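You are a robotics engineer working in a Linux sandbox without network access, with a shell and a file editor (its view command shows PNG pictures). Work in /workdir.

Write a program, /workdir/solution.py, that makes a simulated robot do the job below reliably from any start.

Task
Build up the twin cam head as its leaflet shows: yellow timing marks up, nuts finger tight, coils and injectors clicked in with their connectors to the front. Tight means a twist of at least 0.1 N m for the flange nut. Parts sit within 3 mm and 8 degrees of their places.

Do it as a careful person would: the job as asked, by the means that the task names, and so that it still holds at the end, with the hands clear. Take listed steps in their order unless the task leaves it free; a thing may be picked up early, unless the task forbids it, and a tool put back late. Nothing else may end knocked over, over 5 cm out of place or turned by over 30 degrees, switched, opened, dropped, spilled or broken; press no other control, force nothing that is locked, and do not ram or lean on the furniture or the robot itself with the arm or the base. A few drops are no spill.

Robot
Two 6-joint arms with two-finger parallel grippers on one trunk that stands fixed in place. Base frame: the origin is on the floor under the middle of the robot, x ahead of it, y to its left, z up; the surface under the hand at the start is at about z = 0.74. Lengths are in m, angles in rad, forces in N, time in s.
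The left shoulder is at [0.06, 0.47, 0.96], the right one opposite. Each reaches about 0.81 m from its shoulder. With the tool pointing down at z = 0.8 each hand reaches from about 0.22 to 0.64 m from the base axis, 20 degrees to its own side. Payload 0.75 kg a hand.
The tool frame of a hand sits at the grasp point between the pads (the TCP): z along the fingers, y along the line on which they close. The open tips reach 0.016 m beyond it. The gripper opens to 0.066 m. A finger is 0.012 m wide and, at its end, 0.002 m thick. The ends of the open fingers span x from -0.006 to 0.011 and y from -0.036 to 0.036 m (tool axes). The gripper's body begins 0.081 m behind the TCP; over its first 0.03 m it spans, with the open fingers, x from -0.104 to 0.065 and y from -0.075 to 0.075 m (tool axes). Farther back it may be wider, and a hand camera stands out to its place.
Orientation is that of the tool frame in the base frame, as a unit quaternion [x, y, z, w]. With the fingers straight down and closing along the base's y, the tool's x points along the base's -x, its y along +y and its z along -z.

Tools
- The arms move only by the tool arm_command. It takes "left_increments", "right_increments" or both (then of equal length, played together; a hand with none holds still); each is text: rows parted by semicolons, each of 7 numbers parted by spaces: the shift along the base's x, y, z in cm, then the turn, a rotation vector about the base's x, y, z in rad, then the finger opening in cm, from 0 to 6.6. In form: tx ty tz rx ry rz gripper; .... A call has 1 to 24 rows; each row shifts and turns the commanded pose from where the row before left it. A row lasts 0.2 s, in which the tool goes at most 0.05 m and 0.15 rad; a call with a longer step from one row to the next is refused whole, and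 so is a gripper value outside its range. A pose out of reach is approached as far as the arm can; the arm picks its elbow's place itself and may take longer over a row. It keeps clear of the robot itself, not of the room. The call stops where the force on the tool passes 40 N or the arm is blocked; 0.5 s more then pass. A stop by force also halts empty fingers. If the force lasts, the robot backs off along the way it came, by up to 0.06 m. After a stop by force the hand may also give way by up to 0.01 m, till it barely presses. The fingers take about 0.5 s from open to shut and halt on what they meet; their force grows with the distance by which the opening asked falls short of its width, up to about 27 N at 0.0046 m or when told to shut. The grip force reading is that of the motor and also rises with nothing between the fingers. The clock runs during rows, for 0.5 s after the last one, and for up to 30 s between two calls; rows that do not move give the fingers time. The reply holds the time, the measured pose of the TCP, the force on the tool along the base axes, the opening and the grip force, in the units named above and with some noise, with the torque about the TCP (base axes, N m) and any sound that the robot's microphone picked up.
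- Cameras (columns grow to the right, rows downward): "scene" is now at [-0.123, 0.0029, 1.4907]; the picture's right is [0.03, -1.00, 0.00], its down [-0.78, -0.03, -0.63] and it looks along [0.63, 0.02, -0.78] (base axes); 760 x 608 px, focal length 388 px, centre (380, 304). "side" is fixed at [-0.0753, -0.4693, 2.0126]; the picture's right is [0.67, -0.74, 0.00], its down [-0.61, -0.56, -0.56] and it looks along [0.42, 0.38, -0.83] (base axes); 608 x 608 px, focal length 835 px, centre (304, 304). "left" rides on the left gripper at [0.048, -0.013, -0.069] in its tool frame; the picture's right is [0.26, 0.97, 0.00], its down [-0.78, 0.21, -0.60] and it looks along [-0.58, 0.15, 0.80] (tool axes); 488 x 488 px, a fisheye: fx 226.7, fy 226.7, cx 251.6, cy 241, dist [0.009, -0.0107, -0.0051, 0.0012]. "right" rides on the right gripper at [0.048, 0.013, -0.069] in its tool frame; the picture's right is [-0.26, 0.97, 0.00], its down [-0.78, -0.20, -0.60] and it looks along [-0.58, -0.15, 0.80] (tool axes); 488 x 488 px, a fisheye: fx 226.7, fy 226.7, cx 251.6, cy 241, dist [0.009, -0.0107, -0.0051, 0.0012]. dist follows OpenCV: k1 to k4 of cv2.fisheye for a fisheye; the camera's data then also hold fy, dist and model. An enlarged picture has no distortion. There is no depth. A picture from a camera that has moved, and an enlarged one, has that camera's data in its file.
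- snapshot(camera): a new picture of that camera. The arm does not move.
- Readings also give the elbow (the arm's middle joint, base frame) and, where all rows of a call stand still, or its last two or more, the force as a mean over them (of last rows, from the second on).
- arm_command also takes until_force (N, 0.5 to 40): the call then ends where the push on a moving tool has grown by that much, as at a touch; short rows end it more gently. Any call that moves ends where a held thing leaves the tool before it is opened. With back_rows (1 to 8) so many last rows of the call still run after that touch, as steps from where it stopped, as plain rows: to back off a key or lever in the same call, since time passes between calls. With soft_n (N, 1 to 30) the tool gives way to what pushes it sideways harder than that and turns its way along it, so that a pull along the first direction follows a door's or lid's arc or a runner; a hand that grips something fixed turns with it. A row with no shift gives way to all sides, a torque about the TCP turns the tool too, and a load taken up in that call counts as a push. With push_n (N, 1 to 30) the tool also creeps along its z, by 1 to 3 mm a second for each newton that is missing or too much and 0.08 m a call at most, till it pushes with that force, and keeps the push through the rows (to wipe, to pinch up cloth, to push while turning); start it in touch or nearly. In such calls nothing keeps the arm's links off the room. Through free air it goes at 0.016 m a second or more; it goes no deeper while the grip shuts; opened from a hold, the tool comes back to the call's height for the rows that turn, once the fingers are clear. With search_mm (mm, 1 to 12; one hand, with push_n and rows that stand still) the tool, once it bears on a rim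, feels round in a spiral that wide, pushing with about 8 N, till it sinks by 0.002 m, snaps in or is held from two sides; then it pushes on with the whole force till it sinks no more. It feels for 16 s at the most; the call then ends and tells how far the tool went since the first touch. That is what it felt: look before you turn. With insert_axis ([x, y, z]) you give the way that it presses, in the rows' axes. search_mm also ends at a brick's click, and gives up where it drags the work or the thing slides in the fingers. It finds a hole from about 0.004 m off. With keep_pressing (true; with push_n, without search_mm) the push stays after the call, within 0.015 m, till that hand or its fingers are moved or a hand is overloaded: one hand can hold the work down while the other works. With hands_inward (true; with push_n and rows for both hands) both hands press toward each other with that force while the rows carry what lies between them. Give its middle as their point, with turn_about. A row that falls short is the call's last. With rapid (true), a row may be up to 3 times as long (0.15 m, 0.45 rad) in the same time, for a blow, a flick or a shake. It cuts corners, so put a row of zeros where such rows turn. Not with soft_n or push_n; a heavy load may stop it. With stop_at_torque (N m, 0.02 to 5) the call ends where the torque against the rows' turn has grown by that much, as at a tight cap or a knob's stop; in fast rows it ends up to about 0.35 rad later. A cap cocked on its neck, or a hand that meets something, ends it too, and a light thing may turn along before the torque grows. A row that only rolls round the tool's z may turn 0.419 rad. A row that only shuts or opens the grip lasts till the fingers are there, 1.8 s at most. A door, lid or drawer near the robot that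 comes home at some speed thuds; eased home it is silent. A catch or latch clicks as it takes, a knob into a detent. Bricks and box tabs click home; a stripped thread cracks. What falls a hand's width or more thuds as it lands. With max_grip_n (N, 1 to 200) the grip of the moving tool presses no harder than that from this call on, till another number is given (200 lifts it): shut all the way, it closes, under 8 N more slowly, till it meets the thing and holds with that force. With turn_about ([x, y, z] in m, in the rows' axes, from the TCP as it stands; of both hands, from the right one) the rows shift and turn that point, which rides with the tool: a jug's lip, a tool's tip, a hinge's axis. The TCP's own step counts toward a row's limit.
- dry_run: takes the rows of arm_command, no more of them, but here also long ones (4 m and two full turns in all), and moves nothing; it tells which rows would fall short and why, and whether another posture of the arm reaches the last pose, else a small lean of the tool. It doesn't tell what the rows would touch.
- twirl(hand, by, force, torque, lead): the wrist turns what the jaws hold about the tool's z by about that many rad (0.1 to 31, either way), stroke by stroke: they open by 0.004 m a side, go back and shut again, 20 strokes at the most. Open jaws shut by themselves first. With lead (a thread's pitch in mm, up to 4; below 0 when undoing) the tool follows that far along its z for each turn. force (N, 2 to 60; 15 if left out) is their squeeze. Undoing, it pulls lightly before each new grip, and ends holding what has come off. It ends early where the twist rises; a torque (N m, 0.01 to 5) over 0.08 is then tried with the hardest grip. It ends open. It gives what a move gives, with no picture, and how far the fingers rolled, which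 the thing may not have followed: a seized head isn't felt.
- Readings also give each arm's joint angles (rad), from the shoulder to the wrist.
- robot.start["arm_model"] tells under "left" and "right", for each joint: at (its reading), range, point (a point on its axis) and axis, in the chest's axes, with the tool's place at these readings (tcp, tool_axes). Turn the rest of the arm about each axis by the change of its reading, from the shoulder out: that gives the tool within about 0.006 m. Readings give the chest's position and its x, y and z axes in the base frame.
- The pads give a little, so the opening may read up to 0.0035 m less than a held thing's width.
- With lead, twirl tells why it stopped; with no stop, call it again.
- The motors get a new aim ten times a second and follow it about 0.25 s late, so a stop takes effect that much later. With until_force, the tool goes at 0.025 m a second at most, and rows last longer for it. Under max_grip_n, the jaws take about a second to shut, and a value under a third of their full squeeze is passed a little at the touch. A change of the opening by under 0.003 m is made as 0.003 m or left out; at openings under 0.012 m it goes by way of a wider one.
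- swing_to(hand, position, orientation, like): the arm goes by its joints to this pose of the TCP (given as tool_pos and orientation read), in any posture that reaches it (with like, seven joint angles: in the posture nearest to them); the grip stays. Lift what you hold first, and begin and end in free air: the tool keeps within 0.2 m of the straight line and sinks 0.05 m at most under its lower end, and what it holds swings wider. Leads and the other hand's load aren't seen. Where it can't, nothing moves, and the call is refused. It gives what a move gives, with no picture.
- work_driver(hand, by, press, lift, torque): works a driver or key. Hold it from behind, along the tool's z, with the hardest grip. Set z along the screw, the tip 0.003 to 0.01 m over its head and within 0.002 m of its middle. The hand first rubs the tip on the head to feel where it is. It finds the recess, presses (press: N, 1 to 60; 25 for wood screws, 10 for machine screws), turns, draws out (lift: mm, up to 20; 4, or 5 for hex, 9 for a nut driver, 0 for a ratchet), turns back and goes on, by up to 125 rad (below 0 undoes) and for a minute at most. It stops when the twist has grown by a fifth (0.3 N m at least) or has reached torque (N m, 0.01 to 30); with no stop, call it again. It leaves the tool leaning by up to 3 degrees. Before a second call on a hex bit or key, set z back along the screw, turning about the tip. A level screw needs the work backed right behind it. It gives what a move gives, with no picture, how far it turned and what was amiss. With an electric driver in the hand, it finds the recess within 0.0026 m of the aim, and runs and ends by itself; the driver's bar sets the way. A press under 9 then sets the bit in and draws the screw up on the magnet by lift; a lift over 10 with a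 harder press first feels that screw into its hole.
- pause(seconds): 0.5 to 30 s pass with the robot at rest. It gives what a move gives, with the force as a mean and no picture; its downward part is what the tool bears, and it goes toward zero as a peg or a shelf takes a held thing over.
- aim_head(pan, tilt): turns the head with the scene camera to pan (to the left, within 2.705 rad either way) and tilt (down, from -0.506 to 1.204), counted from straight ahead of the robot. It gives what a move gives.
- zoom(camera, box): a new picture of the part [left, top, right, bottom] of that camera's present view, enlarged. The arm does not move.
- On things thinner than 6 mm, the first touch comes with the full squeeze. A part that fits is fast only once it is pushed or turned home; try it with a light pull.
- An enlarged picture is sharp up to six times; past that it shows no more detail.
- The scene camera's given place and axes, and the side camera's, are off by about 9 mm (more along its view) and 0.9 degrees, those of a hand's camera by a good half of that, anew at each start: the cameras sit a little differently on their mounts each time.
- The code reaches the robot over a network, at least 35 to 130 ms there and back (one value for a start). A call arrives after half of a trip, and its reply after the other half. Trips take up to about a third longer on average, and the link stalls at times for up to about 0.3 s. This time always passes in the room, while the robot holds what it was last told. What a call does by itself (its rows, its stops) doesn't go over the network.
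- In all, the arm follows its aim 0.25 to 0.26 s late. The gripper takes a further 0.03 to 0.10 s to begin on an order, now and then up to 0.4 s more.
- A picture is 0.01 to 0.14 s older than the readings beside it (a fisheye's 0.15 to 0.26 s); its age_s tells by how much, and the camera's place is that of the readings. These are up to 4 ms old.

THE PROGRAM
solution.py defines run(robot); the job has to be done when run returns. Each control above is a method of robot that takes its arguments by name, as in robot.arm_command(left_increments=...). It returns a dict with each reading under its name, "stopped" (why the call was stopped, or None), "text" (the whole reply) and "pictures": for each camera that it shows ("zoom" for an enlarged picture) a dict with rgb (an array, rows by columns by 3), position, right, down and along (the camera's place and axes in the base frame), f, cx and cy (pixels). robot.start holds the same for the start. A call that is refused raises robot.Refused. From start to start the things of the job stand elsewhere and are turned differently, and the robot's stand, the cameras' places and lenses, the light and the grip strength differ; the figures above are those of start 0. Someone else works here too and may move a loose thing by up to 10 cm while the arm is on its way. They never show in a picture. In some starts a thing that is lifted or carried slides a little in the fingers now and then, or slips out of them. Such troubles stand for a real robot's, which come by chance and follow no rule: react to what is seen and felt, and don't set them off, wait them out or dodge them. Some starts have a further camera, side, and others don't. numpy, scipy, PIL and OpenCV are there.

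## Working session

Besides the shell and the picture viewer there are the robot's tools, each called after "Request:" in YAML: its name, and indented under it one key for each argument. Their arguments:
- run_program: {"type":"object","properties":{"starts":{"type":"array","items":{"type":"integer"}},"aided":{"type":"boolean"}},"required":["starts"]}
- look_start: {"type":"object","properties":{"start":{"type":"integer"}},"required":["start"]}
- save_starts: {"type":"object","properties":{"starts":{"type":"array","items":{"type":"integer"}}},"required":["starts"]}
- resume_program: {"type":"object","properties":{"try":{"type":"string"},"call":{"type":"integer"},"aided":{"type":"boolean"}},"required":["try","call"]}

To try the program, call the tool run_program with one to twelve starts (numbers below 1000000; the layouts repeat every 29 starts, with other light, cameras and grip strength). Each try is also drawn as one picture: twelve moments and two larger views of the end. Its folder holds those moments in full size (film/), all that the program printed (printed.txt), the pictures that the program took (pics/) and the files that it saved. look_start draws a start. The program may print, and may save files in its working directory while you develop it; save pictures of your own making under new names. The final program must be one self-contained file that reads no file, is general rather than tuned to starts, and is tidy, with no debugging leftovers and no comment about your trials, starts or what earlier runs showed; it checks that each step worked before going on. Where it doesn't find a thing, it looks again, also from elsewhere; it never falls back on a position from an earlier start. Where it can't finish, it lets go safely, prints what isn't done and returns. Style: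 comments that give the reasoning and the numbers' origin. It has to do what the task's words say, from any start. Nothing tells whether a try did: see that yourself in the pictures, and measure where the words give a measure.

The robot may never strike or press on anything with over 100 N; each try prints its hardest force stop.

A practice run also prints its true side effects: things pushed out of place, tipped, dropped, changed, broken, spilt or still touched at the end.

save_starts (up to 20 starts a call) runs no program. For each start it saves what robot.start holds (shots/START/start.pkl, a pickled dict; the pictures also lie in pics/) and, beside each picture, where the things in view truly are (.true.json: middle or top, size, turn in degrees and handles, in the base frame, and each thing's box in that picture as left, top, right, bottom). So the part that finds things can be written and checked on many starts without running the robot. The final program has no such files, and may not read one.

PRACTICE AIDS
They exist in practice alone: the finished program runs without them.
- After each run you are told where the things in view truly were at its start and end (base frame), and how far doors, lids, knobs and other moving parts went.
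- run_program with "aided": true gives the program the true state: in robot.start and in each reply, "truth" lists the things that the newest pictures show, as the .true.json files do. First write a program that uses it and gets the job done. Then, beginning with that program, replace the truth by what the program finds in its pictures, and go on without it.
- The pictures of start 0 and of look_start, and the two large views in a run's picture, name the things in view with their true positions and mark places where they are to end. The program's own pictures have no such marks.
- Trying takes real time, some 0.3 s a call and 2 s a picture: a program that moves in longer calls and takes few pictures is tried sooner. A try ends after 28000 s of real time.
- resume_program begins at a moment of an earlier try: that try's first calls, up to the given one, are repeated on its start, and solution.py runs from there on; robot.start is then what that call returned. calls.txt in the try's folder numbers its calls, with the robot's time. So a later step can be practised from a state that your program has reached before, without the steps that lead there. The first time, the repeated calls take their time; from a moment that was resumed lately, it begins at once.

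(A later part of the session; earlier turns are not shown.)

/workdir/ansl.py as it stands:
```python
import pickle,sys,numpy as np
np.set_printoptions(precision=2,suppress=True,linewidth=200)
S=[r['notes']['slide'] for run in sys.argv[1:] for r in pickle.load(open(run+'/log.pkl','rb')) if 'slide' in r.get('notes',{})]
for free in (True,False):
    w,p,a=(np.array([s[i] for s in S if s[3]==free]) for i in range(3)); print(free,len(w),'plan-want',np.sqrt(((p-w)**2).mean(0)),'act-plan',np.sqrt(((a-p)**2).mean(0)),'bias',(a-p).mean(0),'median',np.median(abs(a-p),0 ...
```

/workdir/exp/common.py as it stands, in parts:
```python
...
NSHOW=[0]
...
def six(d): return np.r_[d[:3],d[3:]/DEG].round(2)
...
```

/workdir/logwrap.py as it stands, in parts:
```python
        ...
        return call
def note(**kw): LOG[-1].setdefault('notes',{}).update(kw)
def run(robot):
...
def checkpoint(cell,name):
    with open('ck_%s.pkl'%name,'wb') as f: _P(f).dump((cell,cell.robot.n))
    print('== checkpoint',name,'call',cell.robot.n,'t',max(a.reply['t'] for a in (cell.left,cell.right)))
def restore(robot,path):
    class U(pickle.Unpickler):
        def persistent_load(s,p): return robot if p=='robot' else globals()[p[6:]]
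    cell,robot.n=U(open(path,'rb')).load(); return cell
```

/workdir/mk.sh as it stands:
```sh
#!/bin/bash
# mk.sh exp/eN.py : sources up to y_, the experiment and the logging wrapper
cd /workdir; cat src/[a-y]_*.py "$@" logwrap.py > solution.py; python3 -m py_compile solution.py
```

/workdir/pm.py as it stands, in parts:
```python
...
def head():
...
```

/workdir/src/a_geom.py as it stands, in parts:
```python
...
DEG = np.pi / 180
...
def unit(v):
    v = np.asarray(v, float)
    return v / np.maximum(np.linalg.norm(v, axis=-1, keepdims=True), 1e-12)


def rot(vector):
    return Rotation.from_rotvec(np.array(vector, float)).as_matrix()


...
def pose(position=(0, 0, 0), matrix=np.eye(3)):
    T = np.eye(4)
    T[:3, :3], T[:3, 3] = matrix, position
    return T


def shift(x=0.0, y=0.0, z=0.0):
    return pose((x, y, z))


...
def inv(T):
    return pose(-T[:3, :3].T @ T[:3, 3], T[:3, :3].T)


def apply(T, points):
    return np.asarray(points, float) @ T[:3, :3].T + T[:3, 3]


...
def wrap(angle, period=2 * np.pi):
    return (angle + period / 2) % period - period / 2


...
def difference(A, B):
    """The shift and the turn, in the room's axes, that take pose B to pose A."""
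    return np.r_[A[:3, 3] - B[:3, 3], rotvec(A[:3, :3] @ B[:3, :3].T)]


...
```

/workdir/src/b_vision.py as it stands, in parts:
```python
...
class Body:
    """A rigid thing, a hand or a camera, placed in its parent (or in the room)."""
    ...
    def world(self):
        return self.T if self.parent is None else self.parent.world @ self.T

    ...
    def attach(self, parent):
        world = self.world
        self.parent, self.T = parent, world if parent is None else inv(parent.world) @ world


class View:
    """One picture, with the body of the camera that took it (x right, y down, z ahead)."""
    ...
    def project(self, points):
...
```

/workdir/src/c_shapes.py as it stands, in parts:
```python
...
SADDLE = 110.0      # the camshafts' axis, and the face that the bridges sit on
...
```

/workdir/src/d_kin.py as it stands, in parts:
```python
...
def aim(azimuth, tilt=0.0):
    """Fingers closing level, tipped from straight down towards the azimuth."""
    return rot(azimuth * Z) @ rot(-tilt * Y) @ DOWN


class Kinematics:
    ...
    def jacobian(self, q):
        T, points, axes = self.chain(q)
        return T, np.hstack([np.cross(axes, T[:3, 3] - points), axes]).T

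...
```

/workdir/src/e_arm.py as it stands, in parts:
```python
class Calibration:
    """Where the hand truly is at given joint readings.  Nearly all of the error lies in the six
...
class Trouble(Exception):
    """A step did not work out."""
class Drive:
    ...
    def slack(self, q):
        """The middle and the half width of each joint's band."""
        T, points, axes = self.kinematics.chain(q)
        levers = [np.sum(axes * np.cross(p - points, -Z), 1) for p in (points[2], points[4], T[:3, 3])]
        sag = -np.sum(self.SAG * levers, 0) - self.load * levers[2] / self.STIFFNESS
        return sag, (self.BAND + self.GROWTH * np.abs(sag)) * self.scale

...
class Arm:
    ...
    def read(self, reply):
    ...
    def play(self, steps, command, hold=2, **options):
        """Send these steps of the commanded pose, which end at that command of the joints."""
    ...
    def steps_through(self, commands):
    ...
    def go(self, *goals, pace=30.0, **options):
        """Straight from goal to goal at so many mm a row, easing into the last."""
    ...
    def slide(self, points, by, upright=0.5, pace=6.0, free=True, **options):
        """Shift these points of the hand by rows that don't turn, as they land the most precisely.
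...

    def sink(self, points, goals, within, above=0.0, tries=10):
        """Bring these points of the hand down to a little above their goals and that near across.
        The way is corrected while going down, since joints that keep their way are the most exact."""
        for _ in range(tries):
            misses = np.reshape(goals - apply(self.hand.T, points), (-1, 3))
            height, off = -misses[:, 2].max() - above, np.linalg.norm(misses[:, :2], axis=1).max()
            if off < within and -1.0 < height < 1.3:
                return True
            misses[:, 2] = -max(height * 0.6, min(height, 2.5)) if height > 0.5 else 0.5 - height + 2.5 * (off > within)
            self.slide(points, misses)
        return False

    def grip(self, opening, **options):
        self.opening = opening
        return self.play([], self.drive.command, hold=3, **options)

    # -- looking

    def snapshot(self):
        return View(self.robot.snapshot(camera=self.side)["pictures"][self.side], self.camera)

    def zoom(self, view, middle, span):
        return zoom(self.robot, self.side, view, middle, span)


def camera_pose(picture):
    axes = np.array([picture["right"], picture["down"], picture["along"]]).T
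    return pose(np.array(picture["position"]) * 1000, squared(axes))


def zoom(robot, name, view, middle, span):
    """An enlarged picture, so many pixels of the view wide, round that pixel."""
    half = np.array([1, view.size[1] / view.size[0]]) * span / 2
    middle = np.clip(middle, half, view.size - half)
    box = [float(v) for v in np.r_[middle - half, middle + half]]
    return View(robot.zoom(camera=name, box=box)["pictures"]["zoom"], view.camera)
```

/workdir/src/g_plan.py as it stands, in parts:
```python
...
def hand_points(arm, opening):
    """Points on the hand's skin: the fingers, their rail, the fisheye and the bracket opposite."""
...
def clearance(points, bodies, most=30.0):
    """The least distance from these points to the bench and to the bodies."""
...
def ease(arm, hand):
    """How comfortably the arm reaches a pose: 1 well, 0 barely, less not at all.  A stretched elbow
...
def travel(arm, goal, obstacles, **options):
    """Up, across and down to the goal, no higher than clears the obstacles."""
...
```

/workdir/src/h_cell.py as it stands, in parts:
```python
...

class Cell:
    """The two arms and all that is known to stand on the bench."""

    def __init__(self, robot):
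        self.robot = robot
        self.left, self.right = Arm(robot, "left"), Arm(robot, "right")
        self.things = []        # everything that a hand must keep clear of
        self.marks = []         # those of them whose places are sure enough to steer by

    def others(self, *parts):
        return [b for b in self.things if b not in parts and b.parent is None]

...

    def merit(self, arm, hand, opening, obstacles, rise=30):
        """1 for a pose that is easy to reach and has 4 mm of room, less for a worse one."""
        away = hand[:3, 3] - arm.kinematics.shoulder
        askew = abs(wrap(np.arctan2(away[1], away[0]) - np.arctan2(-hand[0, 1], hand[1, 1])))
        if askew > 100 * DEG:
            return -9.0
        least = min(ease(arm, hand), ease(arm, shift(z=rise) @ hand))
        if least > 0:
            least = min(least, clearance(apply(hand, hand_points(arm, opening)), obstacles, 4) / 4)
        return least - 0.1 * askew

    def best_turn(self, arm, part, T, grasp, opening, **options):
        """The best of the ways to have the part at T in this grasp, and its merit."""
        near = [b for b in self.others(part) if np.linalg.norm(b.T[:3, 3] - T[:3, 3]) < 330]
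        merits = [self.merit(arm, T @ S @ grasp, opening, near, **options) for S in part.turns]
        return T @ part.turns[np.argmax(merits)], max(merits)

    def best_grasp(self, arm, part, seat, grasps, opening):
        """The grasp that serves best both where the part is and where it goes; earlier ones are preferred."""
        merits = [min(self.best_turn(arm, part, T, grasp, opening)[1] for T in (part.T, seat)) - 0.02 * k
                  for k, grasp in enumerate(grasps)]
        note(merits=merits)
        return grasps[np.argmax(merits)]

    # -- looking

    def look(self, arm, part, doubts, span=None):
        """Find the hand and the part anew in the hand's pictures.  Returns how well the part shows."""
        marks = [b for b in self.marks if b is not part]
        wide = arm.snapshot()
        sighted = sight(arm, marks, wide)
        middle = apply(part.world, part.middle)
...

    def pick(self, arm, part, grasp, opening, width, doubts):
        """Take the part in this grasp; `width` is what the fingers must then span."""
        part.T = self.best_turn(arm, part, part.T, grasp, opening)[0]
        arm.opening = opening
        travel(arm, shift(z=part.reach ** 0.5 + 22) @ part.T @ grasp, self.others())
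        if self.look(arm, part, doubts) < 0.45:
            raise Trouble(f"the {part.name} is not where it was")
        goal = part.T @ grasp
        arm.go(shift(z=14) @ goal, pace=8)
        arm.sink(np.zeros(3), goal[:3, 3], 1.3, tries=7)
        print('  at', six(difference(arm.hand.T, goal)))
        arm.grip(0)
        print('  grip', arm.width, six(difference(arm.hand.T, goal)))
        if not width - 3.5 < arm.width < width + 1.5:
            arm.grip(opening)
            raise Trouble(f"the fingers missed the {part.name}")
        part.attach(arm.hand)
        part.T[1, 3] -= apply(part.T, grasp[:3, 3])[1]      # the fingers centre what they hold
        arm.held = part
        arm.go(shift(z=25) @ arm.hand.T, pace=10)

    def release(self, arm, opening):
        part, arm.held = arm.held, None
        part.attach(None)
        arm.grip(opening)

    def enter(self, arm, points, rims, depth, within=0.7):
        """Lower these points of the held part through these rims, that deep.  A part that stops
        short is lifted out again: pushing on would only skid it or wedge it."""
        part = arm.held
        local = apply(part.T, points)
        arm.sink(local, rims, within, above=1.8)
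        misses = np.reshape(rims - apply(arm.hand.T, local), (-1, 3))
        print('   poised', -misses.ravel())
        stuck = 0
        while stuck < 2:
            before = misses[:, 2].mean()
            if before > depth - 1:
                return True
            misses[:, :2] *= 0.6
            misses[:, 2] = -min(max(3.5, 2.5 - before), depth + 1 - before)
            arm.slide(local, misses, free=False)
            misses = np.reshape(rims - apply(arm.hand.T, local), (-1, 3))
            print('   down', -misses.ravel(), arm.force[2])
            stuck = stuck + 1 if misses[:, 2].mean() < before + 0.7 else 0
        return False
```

Request:
run_program:
  starts: [0,1]

```text
start 0: the program ran to its end; ended at 459 s after 319 calls; force stops 0; side effects: none; picture: runs/014_start0/film.png
truly, at the start (base frame, m): bucket tappet middle [0.525, 0.325, 0.755], turned -90.0 degrees; bucket tappet middle [0.525, 0.377, 0.755], turned -90.0 degrees; bucket tappet middle [0.525, 0.429, 0.755], turned -90.0 degrees; bucket tappet middle [0.525, 0.481, 0.755], turned -90.0 degrees; bucket tappet middle [0.581, 0.325, 0.755], turned -90.0 degrees; bucket tappet middle [0.581, 0.377, 0.755], turned -90.0 degrees; bucket tappet middle [0.581, 0.429, 0.755], turned -90.0 degrees; bucket tappet middle [0.581, 0.481, 0.755], turned -90.0 degrees; blue banded camshaft middle [0.619, -0.18, 0.773], turned -90.0 degrees; red banded camshaft middle [0.683, -0.18, 0.773], turned -90.0 degrees; bearing bridge middle [0.46, -0.064, 0.749], turned -8.0 degrees; bearing bridge middle [0.545, -0.1, 0.749], turned 2.0 degrees; flange nut middle [0.435, -0.249, 0.746], turned -79.0 degrees; flange nut middle [0.452, -0.297, 0.746], turned -50.0 degrees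; flange nut middle [0.5, -0.233, 0.746], turned -56.0 degrees; flange nut middle [0.385, -0.308, 0.746], turned -127.0 degrees
truly, at the end (base frame, m): bucket tappet middle [0.55, 0.063, 0.823], turned -90.0 degrees; bucket tappet middle [0.55, 0.099, 0.823], turned -166.0 degrees; bucket tappet middle [0.55, 0.151, 0.823], turned -119.0 degrees; bucket tappet middle [0.55, 0.187, 0.823], turned 180.0 degrees; bucket tappet middle [0.64, 0.063, 0.823], turned -75.0 degrees; bucket tappet middle [0.64, 0.099, 0.823], turned -105.0 degrees; bucket tappet middle [0.64, 0.151, 0.823], turned -149.0 degrees; bucket tappet middle [0.64, 0.187, 0.823], turned -105.0 degrees; blue banded camshaft middle [0.619, -0.18, 0.773], turned -90.0 degrees; red banded camshaft middle [0.683, -0.18, 0.773], turned -90.0 degrees; bearing bridge middle [0.46, -0.064, 0.749], turned -8.0 degrees; bearing bridge middle [0.545, -0.1, 0.749], turned 2.0 degrees; flange nut middle [0.435, -0.249, 0.746], turned -79.0 degrees; flange nut middle [0.452, -0.297, 0.746], turned -50.0 degrees; flange nut middle [0.5, -0.233, 0.746], turned -56.0 degrees; flange nut middle [0.385, -0.308, 0.746], turned -127.0 degrees
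0.68 -0.57 -0.99] 1.2
   down [ 0.62 -0.46 -1.88] 3.4
   down [ 0.57 -0.43 -2.01] 8.0
   down [ 0.59 -0.45 -1.89] 4.5
  ENTER False 7 [ 0.59 -0.45 11.11  0.41  0.25  0.06]
  look tappet marks 0.74 part 0.66 [-0.12 -0.04  0.05 -0.59  0.44  0.  ]
  go miss [ 0.99 -0.05  1.63 -0.03 -0.3   0.07]
   poised [ 0.22 -0.24  2.76]
   down [ 0.11 -0.26 -2.06] 1.1
   down [ 0.63 -0.45 -2.11] 7.6
   down [ 0.52 -0.43 -1.98] 3.0
  ENTER False 5 [ 0.52 -0.43 11.02 -0.64 -1.08  0.33]
  look tappet marks 0.75 part 0.64 [ 0.04  0.05 -0.03  0.12 -0.09  0.  ]
  go miss [ 0.15  0.44 -0.8   0.1  -0.08 -0.1 ]
   poised [-0.13 -0.59  1.91]
   down [ 0.35 -0.52 -1.96] 3.1
   down [ 0.51 -0.78 -2.05] 9.6
   down [ 0.54 -0.68 -2.09] 9.4
  ENTER False 6 [ 0.54 -0.68 10.91 -0.42 -0.79  0.4 ]
  look tappet marks 0.74 part 0.68 [-0.02  0.09  0.    0.14  0.05 -0.  ]
  go miss [ 1.74 -1.05  3.31 -0.43 -0.58  0.06]
   poised [-0.05  0.48  2.9 ]
   down [ 0.28  0.03 -1.2 ] 1.3
   down [ 0.08  0.02 -3.88] 2.0
   down [-0.04 -0.21 -6.9 ] 0.6
   down [-0.51 -0.02 -8.83] 1.6
  ENTER True 10 [-0.51 -0.02  4.17 -0.17 -0.3   0.2 ]
  look tappet marks 0.72 part 0.77 [-0.26  0.04  0.03 -0.11 -0.05  0.  ]
  in [-0.16  0.21  0.03]
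t2 tilt 10
  look tappet marks 0.92 part 0.80 [-0.17 -0.07  0.1  -0.06  0.09  0.  ]
  at [-0.08  0.83  0.29  0.03 -1.1  -0.44]
  grip 26.4 [-0.07  0.97  0.03  0.13 -1.08 -0.43]
  travel miss [-0.61 -2.82  0.6  -0.37 -0.33 -0.13]
  look tappet marks 0.74 part 0.51 [ 0.07 -0.01 -0.54 -0.98  1.23  0.  ]
  go miss [ 0.61  0.87  0.43 -0.35  0.01 -0.01]
   poised [-0.02 -0.17  2.31]
   down [-0.17  0.45 -2.57] -1.2
   down [ 0.04  0.5  -7.04] -0.3
   down [ 0.22  0.45 -8.64] 0.9
  ENTER True 8 [ 0.22  0.45  4.36 -0.49 -1.14 -0.06]
  look tappet marks 0.73 part 0.51 [ 0.34  0.09 -1.08 -0.05  0.58 -0.  ]
  in [ 0.34 -0.09 -1.08]
t3 tilt 10
  look tappet marks 0.9 part 0.81 [-0.17  0.32 -0.01 -0.08  0.15  0.  ]
  at [-1.03 -0.61 -0.1   0.23 -1.02 -0.12]
  grip 26.4 [-0.98 -0.77 -0.12 -0.16 -1.07  0.  ]
  travel miss [-2.24 -0.73 -3.54  0.17  0.35  0.05]
  look tappet marks 0.74 part 0.71 [ 0.39 -0.09 -0.15 -0.6   1.44  0.  ]
  go miss [-0.45  1.12 -0.14 -0.02 -0.1  -0.2 ]
   poised [ 0.49 -0.37  3.01]
   down [ 1.03 -0.24 -1.48] 0.6
   down [ 0.47 -0.22 -3.99] 1.6
   down [ 0.52 -0.31 -9.28] -0.2
  ENTER True 7 [ 0.52 -0.31  3.72 -0.39 -0.82  0.3 ]
  look tappet marks 0.72 part 0.67 [ 0.08 -0.1  -0.13 -0.15  0.23 -0.  ]
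  in [-0.1  -0.08 -0.13]
== checkpoint tappets call 319 t 459.1

start 1: the program ran to its end; ended at 464 s after 338 calls; force stops 0; side effects: none; picture: runs/014_start1/film.png
truly, at the start (base frame, m): bucket tappet middle [0.525, 0.325, 0.755], turned -90.0 degrees; bucket tappet middle [0.525, 0.377, 0.755], turned -90.0 degrees; bucket tappet middle [0.525, 0.429, 0.755], turned -90.0 degrees; bucket tappet middle [0.525, 0.481, 0.755], turned -90.0 degrees; bucket tappet middle [0.581, 0.325, 0.755], turned -90.0 degrees; bucket tappet middle [0.581, 0.377, 0.755], turned -90.0 degrees; bucket tappet middle [0.581, 0.429, 0.755], turned -90.0 degrees; bucket tappet middle [0.581, 0.481, 0.755], turned -90.0 degrees; blue banded camshaft middle [0.619, -0.18, 0.773], turned -90.0 degrees; red banded camshaft middle [0.683, -0.18, 0.773], turned -90.0 degrees; bearing bridge middle [0.557, -0.137, 0.749], turned 0.0 degrees; bearing bridge middle [0.431, -0.155, 0.749], turned -35.0 degrees; flange nut middle [0.543, -0.244, 0.746], turned -82.0 degrees; flange nut middle [0.621, -0.342, 0.746], turned -93.0 degrees; flange nut middle [0.541, -0.296, 0.746], turned -99.0 degrees; flange nut middle [0.37, -0.285, 0.746], turned -67.0 degrees
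truly, at the end (base frame, m): bucket tappet middle [0.55, 0.063, 0.823], turned -90.0 degrees; bucket tappet middle [0.551, 0.096, 0.831], turned -167.0 degrees; bucket tappet middle [0.548, 0.152, 0.831], turned -104.0 degrees; bucket tappet middle [0.55, 0.187, 0.823], turned -166.0 degrees; bucket tappet middle [0.64, 0.063, 0.823], turned -75.0 degrees; bucket tappet middle [0.64, 0.099, 0.823], turned -179.0 degrees; bucket tappet middle [0.64, 0.151, 0.823], turned -150.0 degrees; bucket tappet middle [0.64, 0.187, 0.823], turned -106.0 degrees; blue banded camshaft middle [0.619, -0.18, 0.773], turned -90.0 degrees; red banded camshaft middle [0.683, -0.18, 0.773], turned -90.0 degrees; bearing bridge middle [0.557, -0.137, 0.749], turned 0.0 degrees; bearing bridge middle [0.431, -0.155, 0.749], turned -35.0 degrees; flange nut middle [0.543, -0.244, 0.746], turned -82.0 degrees; flange nut middle [0.621, -0.342, 0.746], turned -93.0 degrees; flange nut middle [0.541, -0.296, 0.746], turned -99.0 degrees; flange nut middle [0.37, -0.285, 0.746], turned -67.0 degrees
 0.92 -0.28 -1.64] 2.6
   down [ 1.18 -0.32 -1.95] 7.1
   down [ 1.19 -0.25 -1.95] 6.4
  ENTER False 5 [ 1.19 -0.25 11.05 -0.3  -0.28 -0.28]
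  look tappet marks 0.78 part 0.15 [-0.03 -0.19  0.52  0.31 -0.03  0.  ]
  in [-0.16 -0.12  0.52]
t2 tilt 10
  look tappet marks 0.86 part 0.92 [-0.21 -0.03  0.31 -0.09 -0.07  0.  ]
  at [-0.54 -0.3  -0.14  0.12  0.07  0.23]
  grip 26.3 [-0.3  -0.61 -0.75 -0.02 -0.22 -0.36]
  travel miss [-1.41 -2.81 -0.   -0.11 -0.06 -0.21]
  look tappet marks 0.72 part 0.80 [ 0.37  0.08 -0.21  0.16 -0.41 -0.  ]
  go miss [-0.94  0.28 -1.59 -0.01  0.12  0.05]
   poised [-0.15 -0.32  3.06]
   down [ 0.14 -0.01 -1.87] 2.7
   down [ 0.2  -0.05 -1.86] 2.6
   down [ 0.28 -0.04 -1.86] 4.3
  ENTER False 4 [ 0.28 -0.04 11.14  0.06  0.18  0.06]
  look tappet marks 0.71 part 0.82 [ 0.05 -0.1  -0.06 -0.33 -0.04  0.  ]
  go miss [ 1.99 -0.3   3.44 -0.38 -0.45  0.01]
   poised [-0.01  0.26  1.34]
   down [ 0.18 -0.11 -2.15] 1.4
   down [ 0.26 -0.1  -2.14] 2.1
   down [ 0.26 -0.1  -2.14] 3.3
  ENTER False 8 [ 0.26 -0.1  10.86 -0.36 -0.41  0.  ]
  look tappet marks 0.72 part 0.80 [-0.01  0.04  0.01  0.13  0.02 -0.  ]
  go miss [-0.44 -0.64 -0.38  0.08  0.05 -0.32]
   poised [ 0.38 -0.13  1.48]
   down [ 1.26 -0.82 -0.93] 1.1
   down [ 1.26 -0.44 -1.24] 2.5
   down [ 1.27 -0.35 -1.24] 2.5
  ENTER False 7 [ 1.27 -0.35 11.76 -0.12 -0.18 -0.21]
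  look tappet marks 0.72 part 0.80 [-0.01  0.01  0.04  0.03 -0.02 -0.  ]
  go miss [-0.32  0.2  -1.13  0.2   0.09  0.  ]
   poised [ 0.41 -0.19  1.32]
   down [ 0.96 -0.71 -0.54] 1.2
   down [ 0.87 -0.06 -1.66] 7.2
   down [ 0.88 -0.   -1.74] 8.2
   down [ 0.9   0.09 -1.82] 9.4
  ENTER False 6 [ 0.9   0.09 11.18  0.1  -0.33  0.6 ]
  look tappet marks 0.68 part 0.27 [ 0.01 -0.32  1.24  0.54 -0.04 -0.  ]
  in [-0.15 -0.28  1.24]
t3 tilt 10
  look tappet marks 0.8 part 0.86 [-0.22  0.21  0.13 -0.09 -0.1   0.  ]
  at [ 0.47 -0.53  0.15  0.04  0.03 -0.79]
  grip 26.3 [ 0.62 -0.28  0.09  0.19 -0.01 -0.77]
  travel miss [-1.22 -2.94  0.89 -0.34 -0.02 -0.45]
  look tappet marks 0.71 part 0.78 [ 0.29  0.17 -0.97 -0.43  1.75 -0.  ]
  go miss [ 0.45  0.33  0.08  0.04 -0.16 -0.18]
   poised [-0.07  0.42  1.38]
   down [ 0.13  0.08 -2.76] -0.1
   down [ 0.16  0.17 -6.05] 0.2
   down [ 0.47  0.12 -7.76] 0.8
   down [ 0.59 -0.08 -9.36] 1.8
  ENTER True 7 [ 0.59 -0.08  3.64 -0.66 -1.21  0.15]
  look tappet marks 0.73 part 0.69 [ 0.33  0.16 -0.93 -0.33  0.98  0.  ]
  in [ 0.24 -0.28 -0.93]
== checkpoint tappets call 338 t 463.6
```

```bash
cd /workdir && python3 ansl.py runs/014_start0 runs/014_start1; grep -h "ENTER\|^t[0-9]" runs/014_start*/printed.txt | cut -c1-70 | tr '\n' ' ' | sed 's/t[0-9] tilt/\n&/g' | sed 's/\[[^]]*\]//g'; python3 - <<'EOF'
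s=open('src/e_arm.py').read()
b=s.index('    def grip(')
s=s[:b]+'''    def press(self, point, down, round=0.0, laps=1, **options):
        """Push down at a point of the hand with so many N, and sideways in a circle with so many.
        A plain shift would skid outwards, as the wrist gives way more than the shoulder."""
        drive, (T, J) = self.drive, self.kinematics.jacobian(self.q)
        (sag, band), lever = drive.slack(self.q), apply(self.hand.T, point) - self.hand.T[:3, 3] + T[:3, :3] @ Calibration.TIPS[:3, 3]
        angles = np.arange(8 * laps + 1) * np.pi / 4 if round else []
        commands = [drive.command]
        for force in [(0, 0, -down / 2), *[(round * np.cos(a), round * np.sin(a), -down) for a in angles], (0, 0, -down)]:
            spring = J.T @ np.r_[force, np.cross(lever, force)] / drive.STIFFNESS
            commands.append(self.q + sag + spring + np.clip(5 * spring, -band, band))
        return self.play(self.steps_through(commands), commands[-1], **options)

'''+s[b:]
open('src/e_arm.py','w').write(s)
s=open('src/h_cell.py').read()
a=s.index("        print('   poised'")
s=s[:a]+'''        log('   poised', -misses.ravel())
        stuck = 0
        for _ in range(8):
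            before = misses[:, 2].mean()
            if before > depth - 1:
                return True
            if stuck > 2 or (stuck and before < 0.5):
                break
            if stuck:       # caught in the mouth, on an edge
                arm.press(local.reshape(-1, 3).mean(0), 2 + stuck, 1.5 * stuck)
            else:
                misses[:, :2] *= 0.6
                misses[:, 2] = -min(max(4, 3.5 - before), depth + 1 - before)
                arm.slide(local, misses, free=False)
            misses = np.reshape(rims - apply(arm.hand.T, local), (-1, 3))
            log('   press' if stuck else '   down', -misses.ravel(), arm.force[2])
            stuck = stuck + 1 if misses[:, 2].mean() < before + 0.7 else 0
        return False
'''
s=s.replace('print(','log(')
open('src/h_cell.py','w').write(s)
s=open('logwrap.py').read()
s=s.replace("def note(**kw)","def log(*a):\n    with open('log.txt','a') as f: print(*a,file=f)\ndef note(**kw)")
s=s.replace("    print('== checkpoint'","    log('== checkpoint',name,'call',cell.robot.n)\n    print('== checkpoint'")
open('logwrap.py','w').write(s)
for f in ('exp/common.py','exp/e8.py'):
    s=open(f).read(); open(f,'w').write(s.replace('print(','log('))
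EOF
./mk.sh exp/common.py exp/e8.py
```

```text
True 182 plan-want [0.26 0.3  0.84] act-plan [0.63 0.46 1.17] bias [-0.01 -0.02  0.07] median [0.35 0.3  0.55]
False 118 plan-want [0.22 0.19 0.36] act-plan [0.56 0.36 2.36] bias [ 0.35 -0.17  1.71] median [0.32 0.24 1.56]

t4 tilt 40   ENTER True 6  
t5 tilt 40   ENTER True 5  
t6 tilt 25   ENTER False 9    ENTER False 13    ENTER False 14    ENTER True 12  
t7 tilt 35   ENTER True 8  
t0 tilt 25   ENTER False 8    ENTER True 6  
t1 tilt 25   ENTER False 7    ENTER False 5    ENTER False 6    ENTER True 10  
t2 tilt 10   ENTER True 8  
t3 tilt 10   ENTER True 7  
t4 tilt 40   ENTER False 8    ENTER True 7  
t5 tilt 40   ENTER True 7  
t6 tilt 25   ENTER False 5    ENTER False 6    ENTER True 9  
t7 tilt 30   ENTER True 7  
t0 tilt 25   ENTER False 10    ENTER False 6    ENTER True 5  
t1 tilt 25   ENTER False 6    ENTER False 5    ENTER False 5    ENTER False 5  
t2 tilt 10   ENTER False 4    ENTER False 8    ENTER False 7    ENTER False 6  
t3 tilt 10   ENTER True 7  
```

Request:
run_program:
  starts: [1]

```text
start 1: the program ran to its end; ended at 344 s after 231 calls; force stops 0; side effects: none; picture: runs/015_start1/film.png
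truly, at the start (base frame, m): bucket tappet middle [0.525, 0.325, 0.755], turned -90.0 degrees; bucket tappet middle [0.525, 0.377, 0.755], turned -90.0 degrees; bucket tappet middle [0.525, 0.429, 0.755], turned -90.0 degrees; bucket tappet middle [0.525, 0.481, 0.755], turned -90.0 degrees; bucket tappet middle [0.581, 0.325, 0.755], turned -90.0 degrees; bucket tappet middle [0.581, 0.377, 0.755], turned -90.0 degrees; bucket tappet middle [0.581, 0.429, 0.755], turned -90.0 degrees; bucket tappet middle [0.581, 0.481, 0.755], turned -90.0 degrees; blue banded camshaft middle [0.619, -0.18, 0.773], turned -90.0 degrees; red banded camshaft middle [0.683, -0.18, 0.773], turned -90.0 degrees; bearing bridge middle [0.557, -0.137, 0.749], turned 0.0 degrees; bearing bridge middle [0.431, -0.155, 0.749], turned -35.0 degrees; flange nut middle [0.543, -0.244, 0.746], turned -82.0 degrees; flange nut middle [0.621, -0.342, 0.746], turned -93.0 degrees; flange nut middle [0.541, -0.296, 0.746], turned -99.0 degrees; flange nut middle [0.37, -0.285, 0.746], turned -67.0 degrees
truly, at the end (base frame, m): bucket tappet middle [0.55, 0.063, 0.823], turned -90.0 degrees; bucket tappet middle [0.55, 0.099, 0.823], turned 180.0 degrees; bucket tappet middle [0.55, 0.151, 0.823], turned -120.0 degrees; bucket tappet middle [0.55, 0.187, 0.823], turned -165.0 degrees; bucket tappet middle [0.64, 0.063, 0.823], turned -75.0 degrees; bucket tappet middle [0.64, 0.099, 0.823], turned 180.0 degrees; bucket tappet middle [0.64, 0.151, 0.823], turned -150.0 degrees; bucket tappet middle [0.64, 0.187, 0.823], turned -104.0 degrees; blue banded camshaft middle [0.619, -0.18, 0.773], turned -90.0 degrees; red banded camshaft middle [0.683, -0.18, 0.773], turned -90.0 degrees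; bearing bridge middle [0.557, -0.137, 0.749], turned 0.0 degrees; bearing bridge middle [0.431, -0.155, 0.749], turned -35.0 degrees; flange nut middle [0.543, -0.244, 0.746], turned -82.0 degrees; flange nut middle [0.621, -0.342, 0.746], turned -93.0 degrees; flange nut middle [0.541, -0.296, 0.746], turned -99.0 degrees; flange nut middle [0.37, -0.285, 0.746], turned -67.0 degrees
== checkpoint cal call 27 t 36.4
== checkpoint tappets call 231 t 344.2
```

```bash
cd /workdir && grep -h "ENTER\|^t[0-9]\|press\|poised\|down" runs/015_start1/log.txt | cut -c1-60 | tr -s ' ' | tr '\n' ' ' | sed 's/t[0-9] tilt/\n&/g'
```

```text
t4 tilt 40  poised [-0.06 -0.23 2.66]  down [ 1.25 -0.47 -1.15] 2.9  down [ 1.25 -0.47 -1.15] 4.0  press [-0.71 0.68 -6.74] 3.2  down [ -0.12 0.2 -10.81] 1.2  ENTER True 11 [-0.12 0.2 2.19 2.13 1.45 0.82] 
t5 tilt 35  poised [ 0.17 -0.13 2.67]  down [ 0.89 -0.16 -1.47] 1.4  down [ 0.82 -0.21 -1.63] 4.2  press [ -0.27 1.03 -10.53] 2.4  ENTER True 8 [-0.27 1.03 2.47 0.48 -0.89 -0.05] 
t6 tilt 25  poised [-0.3 0.33 1.98]  down [-0. -0.11 -3.12] -0.4  down [ 0.01 0. -8.86] -2.0  ENTER True 4 [ 0.01 0. 4.14 -0.55 -0.83 0.15] 
t7 tilt 35  poised [-0.49 -0.39 0.88]  down [ 0.11 0.13 -4.5 ] 0.6  down [ 0.13 0.01 -9.89] 1.4  ENTER True 5 [ 0.13 0.01 3.11 -0.33 -0.68 0.35] 
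t0 tilt 25  poised [ 0.23 -0.24 3.22]  down [ 1.59 -1.46 -0.86] 2.3  down [ 1.59 -1.46 -0.96] 4.3  press [-0.4 1. -9.1] 0.7  ENTER True 13 [-0.4 1. 3.9 0.75 -0.04 -0.12] 
t1 tilt 25  poised [0.88 0.16 2.31]  down [ 0.53 -0.08 -2.38] 1.3  down [ 0.21 -0.01 -7.07] 0.4  down [ 0.5 0.15 -9.26] 1.0  ENTER True 13 [0.5 0.15 3.74 0.42 0.4 0.2 ] 
t2 tilt 10  poised [-0.26 0.36 2.96]  down [ 1.48 -0.61 -0.83] 2.4  down [ 1.58 -0.52 -1.03] 6.9  press [ 0.01 0.63 -7.02] 0.8  down [-0.11 0.37 -9.79] -0.9  ENTER True 7 [-0.11 0.37 3.21 0.68 0.85 0.61] 
t3 tilt 10  poised [0.06 0.33 1.48]  down [ 0.42 -0.38 -2.84] -0.2  down [ 0.57 -0.24 -6.44] 1.7  down [ 0.56 -0.35 -9.92] 1.6  ENTER True 5 [ 0.56 -0.35 3.08 -0.68 -1.14 0.34] 
```

```bash
cd /workdir && python3 - <<'EOF'
s=open('src/e_arm.py').read()
a=s.index('    def sink('); b=s.index('    def press(')
s=s[:a]+'''    def sink(self, points, goals, within, above=0.0, back=Z, tries=10):
        """Bring these points of the hand down to a little above their goals and that near across.
        The way is corrected while going down, since joints that keep their way are the most exact."""
        for _ in range(tries):
            misses = np.reshape(goals - apply(self.hand.T, points), (-1, 3))
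            across = misses - np.outer(misses @ back, back)
            height, off = -np.max(misses @ back) - above, np.linalg.norm(across.mean(0))
            if off < within and -1.0 < height < 1.3:
                return True
            rise = -max(height * 0.6, min(height, 2.5)) if height > 0.5 else 0.5 - height + 2.5 * (off > within)
            self.slide(points, across + rise * back)
        return False

'''+s[b:]
open('src/e_arm.py','w').write(s)
s=open('src/h_cell.py').read()
a=s.index('    def merit('); b=s.index('    # -- looking')
s=s[:a]+'''    def merit(self, arm, hand, opening, obstacles, rise=30):
        """1 for a pose that is easy to reach and has 4 mm of room, less for a worse one."""
        away = hand[:3, 3] - arm.kinematics.shoulder
        askew = abs(wrap(np.arctan2(away[1], away[0]) - np.arctan2(-hand[0, 1], hand[1, 1])))
        if askew > 140 * DEG:
            return -9.0
        least = min(ease(arm, hand), ease(arm, shift(z=rise) @ hand))
        if least > 0:
            least = min(least, clearance(apply(hand, hand_points(arm, opening)), obstacles, 4) / 4)
        return least - 0.1 * askew

    def best_turn(self, arm, part, T, grasp, opening, **options):
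        """The best of the ways to have the part at T in this grasp, and its merit."""
        near = [b for b in self.others(part) if np.linalg.norm(b.T[:3, 3] - T[:3, 3]) < 330]
        merits = [self.merit(arm, T @ S @ grasp, opening, near + [Body("", T @ S, part.shape)], **options) for S in part.turns]
        return T @ part.turns[np.argmax(merits)], max(merits)

    def best_grasp(self, arm, part, places, grasps, opening):
        """The grasp that serves best at all these places of the part; earlier ones are preferred."""
        best, choice = -np.inf, None
        for k, grasp in enumerate(grasps):
            worst = np.inf
            for T in places:
                if worst > best:
                    worst = min(worst, self.best_turn(arm, part, T, grasp, opening)[1] - 0.15 * k / len(grasps))
            if worst > best:
                best, choice = worst, grasp
        log(' grasp', part.name, arm.side, 'merit %.2f' % best, 'tool', choice[:3, 2], choice[:3, 3])
        return choice, best

'''+s[b:]
a=s.index('    def pick('); b=s.index('    def enter(')
s=s[:a]+'''    def pick(self, arm, part, grasp, opening, width, doubts):
        """Take the part in this grasp; `width` is what the fingers must then span."""
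        part.T = self.best_turn(arm, part, part.T, grasp, opening)[0]
        arm.opening = opening
        travel(arm, backed(part.T @ grasp, 28), self.others())
        if self.look(arm, part, doubts) < 0.45:
            raise Trouble(f"the {part.name} is not where it was")
        goal = part.T @ grasp
        arm.go(backed(goal, 14), pace=8)
        arm.sink(np.zeros(3), goal[:3, 3], 1.3, back=unit(backed(goal, 1)[:3, 3] - goal[:3, 3]), tries=7)
        log('  at', six(difference(arm.hand.T, goal)))
        arm.grip(0)
        log('  grip', arm.width, six(difference(arm.hand.T, goal)))
        if not width - 3.5 < arm.width < width + 1.5:
            arm.grip(opening)
            raise Trouble(f"the fingers missed the {part.name}")
        part.attach(arm.hand)
        part.T[1, 3] -= apply(part.T, grasp[:3, 3])[1]      # the fingers centre what they hold
        arm.held = part
        arm.go(shift(z=25) @ arm.hand.T, pace=10)

    def release(self, arm, opening):
        part, arm.held = arm.held, None
        part.attach(None)
        arm.grip(opening)
        arm.go(backed(arm.hand.T, 28), pace=10)

    def set_down(self, arm, T, opening):
        """Lower the held part to that pose on the bench, till it bears."""
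        part = arm.held
        travel(arm, shift(z=12) @ T @ inv(part.T), self.others())
        for _ in range(8):
            before = part.world[2, 3]
            height = before - T[2, 3]
            arm.slide(part.T[:3, 3], (0, 0, -max(3, height - 3)), upright=1, free=height > 8)
            log('   lower', part.world[:3, 3] - T[:3, 3], arm.force[2])
            if height < 5 and before - part.world[2, 3] < 0.8:
                break
        self.release(arm, opening)
        part.T = pose((*part.T[:2, 3], T[2, 3]), T[:3, :3])

'''+s[b:]
s=s.replace('''class Cell:''','''def backed(hand, by):
    """The hand drawn back from a grasp: upwards as far as the fingers' faces let it."""
    return shift(*by * unit(Z - hand[2, 1] * hand[:3, 1])) @ hand


class Cell:''')
s+='''
    def put_in(self, arm, seat, points, rise, depth, doubts):
        """Bring the held part over its seat, where it meets the rims that much higher, and enter them."""
        part = arm.held
        travel(arm, shift(z=rise + 14) @ seat @ inv(part.T), self.others())
        for _ in range(4):
            self.look(arm, part, doubts)
            arm.go(shift(z=rise + 8) @ seat @ inv(part.T), pace=8)
            log('  go miss', six(difference(part.world, shift(z=rise + 8) @ seat)))
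            done = self.enter(arm, points, apply(shift(z=rise) @ seat, points), depth)
            log('  ENTER', done, six(difference(part.world, seat)))
            if done:
                return
            arm.go(shift(z=rise + 14) @ seat @ inv(part.T), pace=8)
        raise Trouble(f"the {part.name} does not go in")
'''
open('src/h_cell.py','w').write(s)
EOF
cat >> exp/common.py <<'EOF'
def shaft_grasps(tilts,leans):
    out=[]
    for a in tilts:
        for b in leans:
            d=unit(np.array([np.tan(a*DEG),np.tan(b*DEG),-1])); y=unit(np.cross(d,Y))*(1 if b>=0 else -1)*(-1)
            y=unit(np.cross(d,Y)); x=np.cross(y,d)
            if x[1]*(1 if leans[-1]>0 else -1)>0: x,y=-x,-y
            out.append(pose((0,2,0),np.c_[x,y,d])@shift(z=7))
    return out
def film(c,tag,at,span=170):
    if not hasattr(c,'sv'):
        p=c.robot.snapshot(camera='scene')['pictures']['scene']; c.sv=View(p,Body('scene',camera_pose(p)))
    v=zoom(c.robot,'scene',c.sv,c.sv.project(np.array(at,float)),span); NSHOW[0]+=1; cv2.imwrite('v%03d_%s.png'%(NSHOW[0],tag),v.rgb[...,::-1])
EOF
cat > exp/e9.py <<'EOF'
def experiment(robot):
    c=restore(robot,'/workdir/runs/015_start1/ck_tappets.pkl'); W=c.W; L,R=c.left,c.right; head=c.head
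    park=lambda a:travel(a,pose((300,400 if a is L else -400,930),aim((-15 if a is L else 15)*DEG)),c.others())
    park(L)
    for name,x in (('c1',45),('c0',-45)):
        s=W[name]; c.marks.remove(s); seat=head.T@shift(x,0,SADDLE); stage=pose((325,0,740+20.2),rot(3.9*DEG*X))
        g,m=c.best_grasp(R,s,[s.T,stage],shaft_grasps((15,22,29,36,43),(0,10,20,30)),33)
        gl,m=c.best_grasp(L,s,[seat,stage],shaft_grasps((15,22,29,36,43),(0,-10,-20,-30)),33)
        c.pick(R,s,g,34,21,[1,2,1,.01,.03,.01])
        R.go(shift(z=25)@R.hand.T,pace=10)
        c.look(R,s,[1,1,1,.04,.04,.02])
        c.set_down(R,stage,34); film(c,'staged',stage[:3,3],300)
        c.look(R,s,[3,3,1,.01,.15,.03]); log(' lies',six(difference(s.T,stage)))
        robot.pause(seconds=5); c.look(R,s,[3,3,1,.01,.15,.03]); log(' lies',six(difference(s.T,stage)))
        park(R)
        checkpoint(c,'staged'+name)
        c.pick(L,s,gl,34,21,[3,3,1,.01,.1,.03])
        c.put_in(L,seat,np.array([(0,-110,0),(0,95,0)]),14.5,14,[1,1,1,.04,.04,.02])
        c.release(L,33); s.T=seat.copy(); c.look(L,s,[1,1,2,.01,.05,.01]); log(' in',six(difference(s.T,seat))); c.marks.append(s); s.T=seat.copy()
        park(L)
    checkpoint(c,'shafts')
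EOF
./mk.sh exp/common.py exp/e9.py
```

```text
(no output)
```

Request:
resume_program:
  try: "015_start1"
  call: 231

```text
start 1: the program ran to its end; ended at 392 s after 28 calls; force stops 2, the hardest at 40 N; side effects: none; picture: runs/016_start1/film.png
truly, at the start (base frame, m): bucket tappet middle [0.525, 0.325, 0.755], turned -90.0 degrees; bucket tappet middle [0.525, 0.377, 0.755], turned -90.0 degrees; bucket tappet middle [0.525, 0.429, 0.755], turned -90.0 degrees; bucket tappet middle [0.525, 0.481, 0.755], turned -90.0 degrees; bucket tappet middle [0.581, 0.325, 0.755], turned -90.0 degrees; bucket tappet middle [0.581, 0.377, 0.755], turned -90.0 degrees; bucket tappet middle [0.581, 0.429, 0.755], turned -90.0 degrees; bucket tappet middle [0.581, 0.481, 0.755], turned -90.0 degrees; blue banded camshaft middle [0.619, -0.18, 0.773], turned -90.0 degrees; red banded camshaft middle [0.683, -0.18, 0.773], turned -90.0 degrees; bearing bridge middle [0.557, -0.137, 0.749], turned 0.0 degrees; bearing bridge middle [0.431, -0.155, 0.749], turned -35.0 degrees; flange nut middle [0.543, -0.244, 0.746], turned -82.0 degrees; flange nut middle [0.621, -0.342, 0.746], turned -93.0 degrees; flange nut middle [0.541, -0.296, 0.746], turned -99.0 degrees; flange nut middle [0.37, -0.285, 0.746], turned -67.0 degrees
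truly, at the end (base frame, m): bucket tappet middle [0.55, 0.063, 0.823], turned -90.0 degrees; bucket tappet middle [0.55, 0.099, 0.823], turned 180.0 degrees; bucket tappet middle [0.55, 0.151, 0.823], turned -120.0 degrees; bucket tappet middle [0.55, 0.187, 0.823], turned -165.0 degrees; bucket tappet middle [0.64, 0.063, 0.823], turned -75.0 degrees; bucket tappet middle [0.64, 0.099, 0.823], turned 180.0 degrees; bucket tappet middle [0.64, 0.151, 0.823], turned -150.0 degrees; bucket tappet middle [0.64, 0.187, 0.823], turned -104.0 degrees; blue banded camshaft middle [0.619, -0.18, 0.773], turned -90.0 degrees; red banded camshaft middle [0.683, -0.184, 0.774], turned -90.0 degrees; bearing bridge middle [0.557, -0.137, 0.749], turned 0.0 degrees; bearing bridge middle [0.431, -0.155, 0.749], turned -35.0 degrees; flange nut middle [0.543, -0.244, 0.746], turned -82.0 degrees; flange nut middle [0.621, -0.342, 0.746], turned -93.0 degrees; flange nut middle [0.541, -0.296, 0.746], turned -99.0 degrees; flange nut middle [0.37, -0.285, 0.746], turned -67.0 degrees
== checkpoint stagedc1 call 259 t 392.0
Traceback (most recent call last):
  File "solution.py", line 1393, in run
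    try: experiment(Logged(robot))
         ~~~~~~~~~~^^^^^^^^^^^^^^^
  File "solution.py", line 1367, in experiment
    c.pick(L,s,gl,34,21,[3,3,1,.01,.1,.03])
    ~~~~~~^^^^^^^^^^^^^^^^^^^^^^^^^^^^^^^^^
  File "solution.py", line 1216, in pick
    travel(arm, backed(part.T @ grasp, 28), self.others())
    ~~~~~~^^^^^^^^^^^^^^^^^^^^^^^^^^^^^^^^^^^^^^^^^^^^^^^^
  File "solution.py", line 1119, in travel
    return arm.go(*stops, goal, **options)
           ~~~~~~^^^^^^^^^^^^^^^^^^^^^^^^^
  File "solution.py", line 911, in go
    return self.follow(poses, **options)
           ~~~~~~~~~~~^^^^^^^^^^^^^^^^^^
  File "solution.py", line 887, in follow
    raise Trouble(f"the {self.side} arm does not reach {T[:3, 3].round()}")
<run_path>.Trouble: the left arm does not reach [537.  34. 898.]
```

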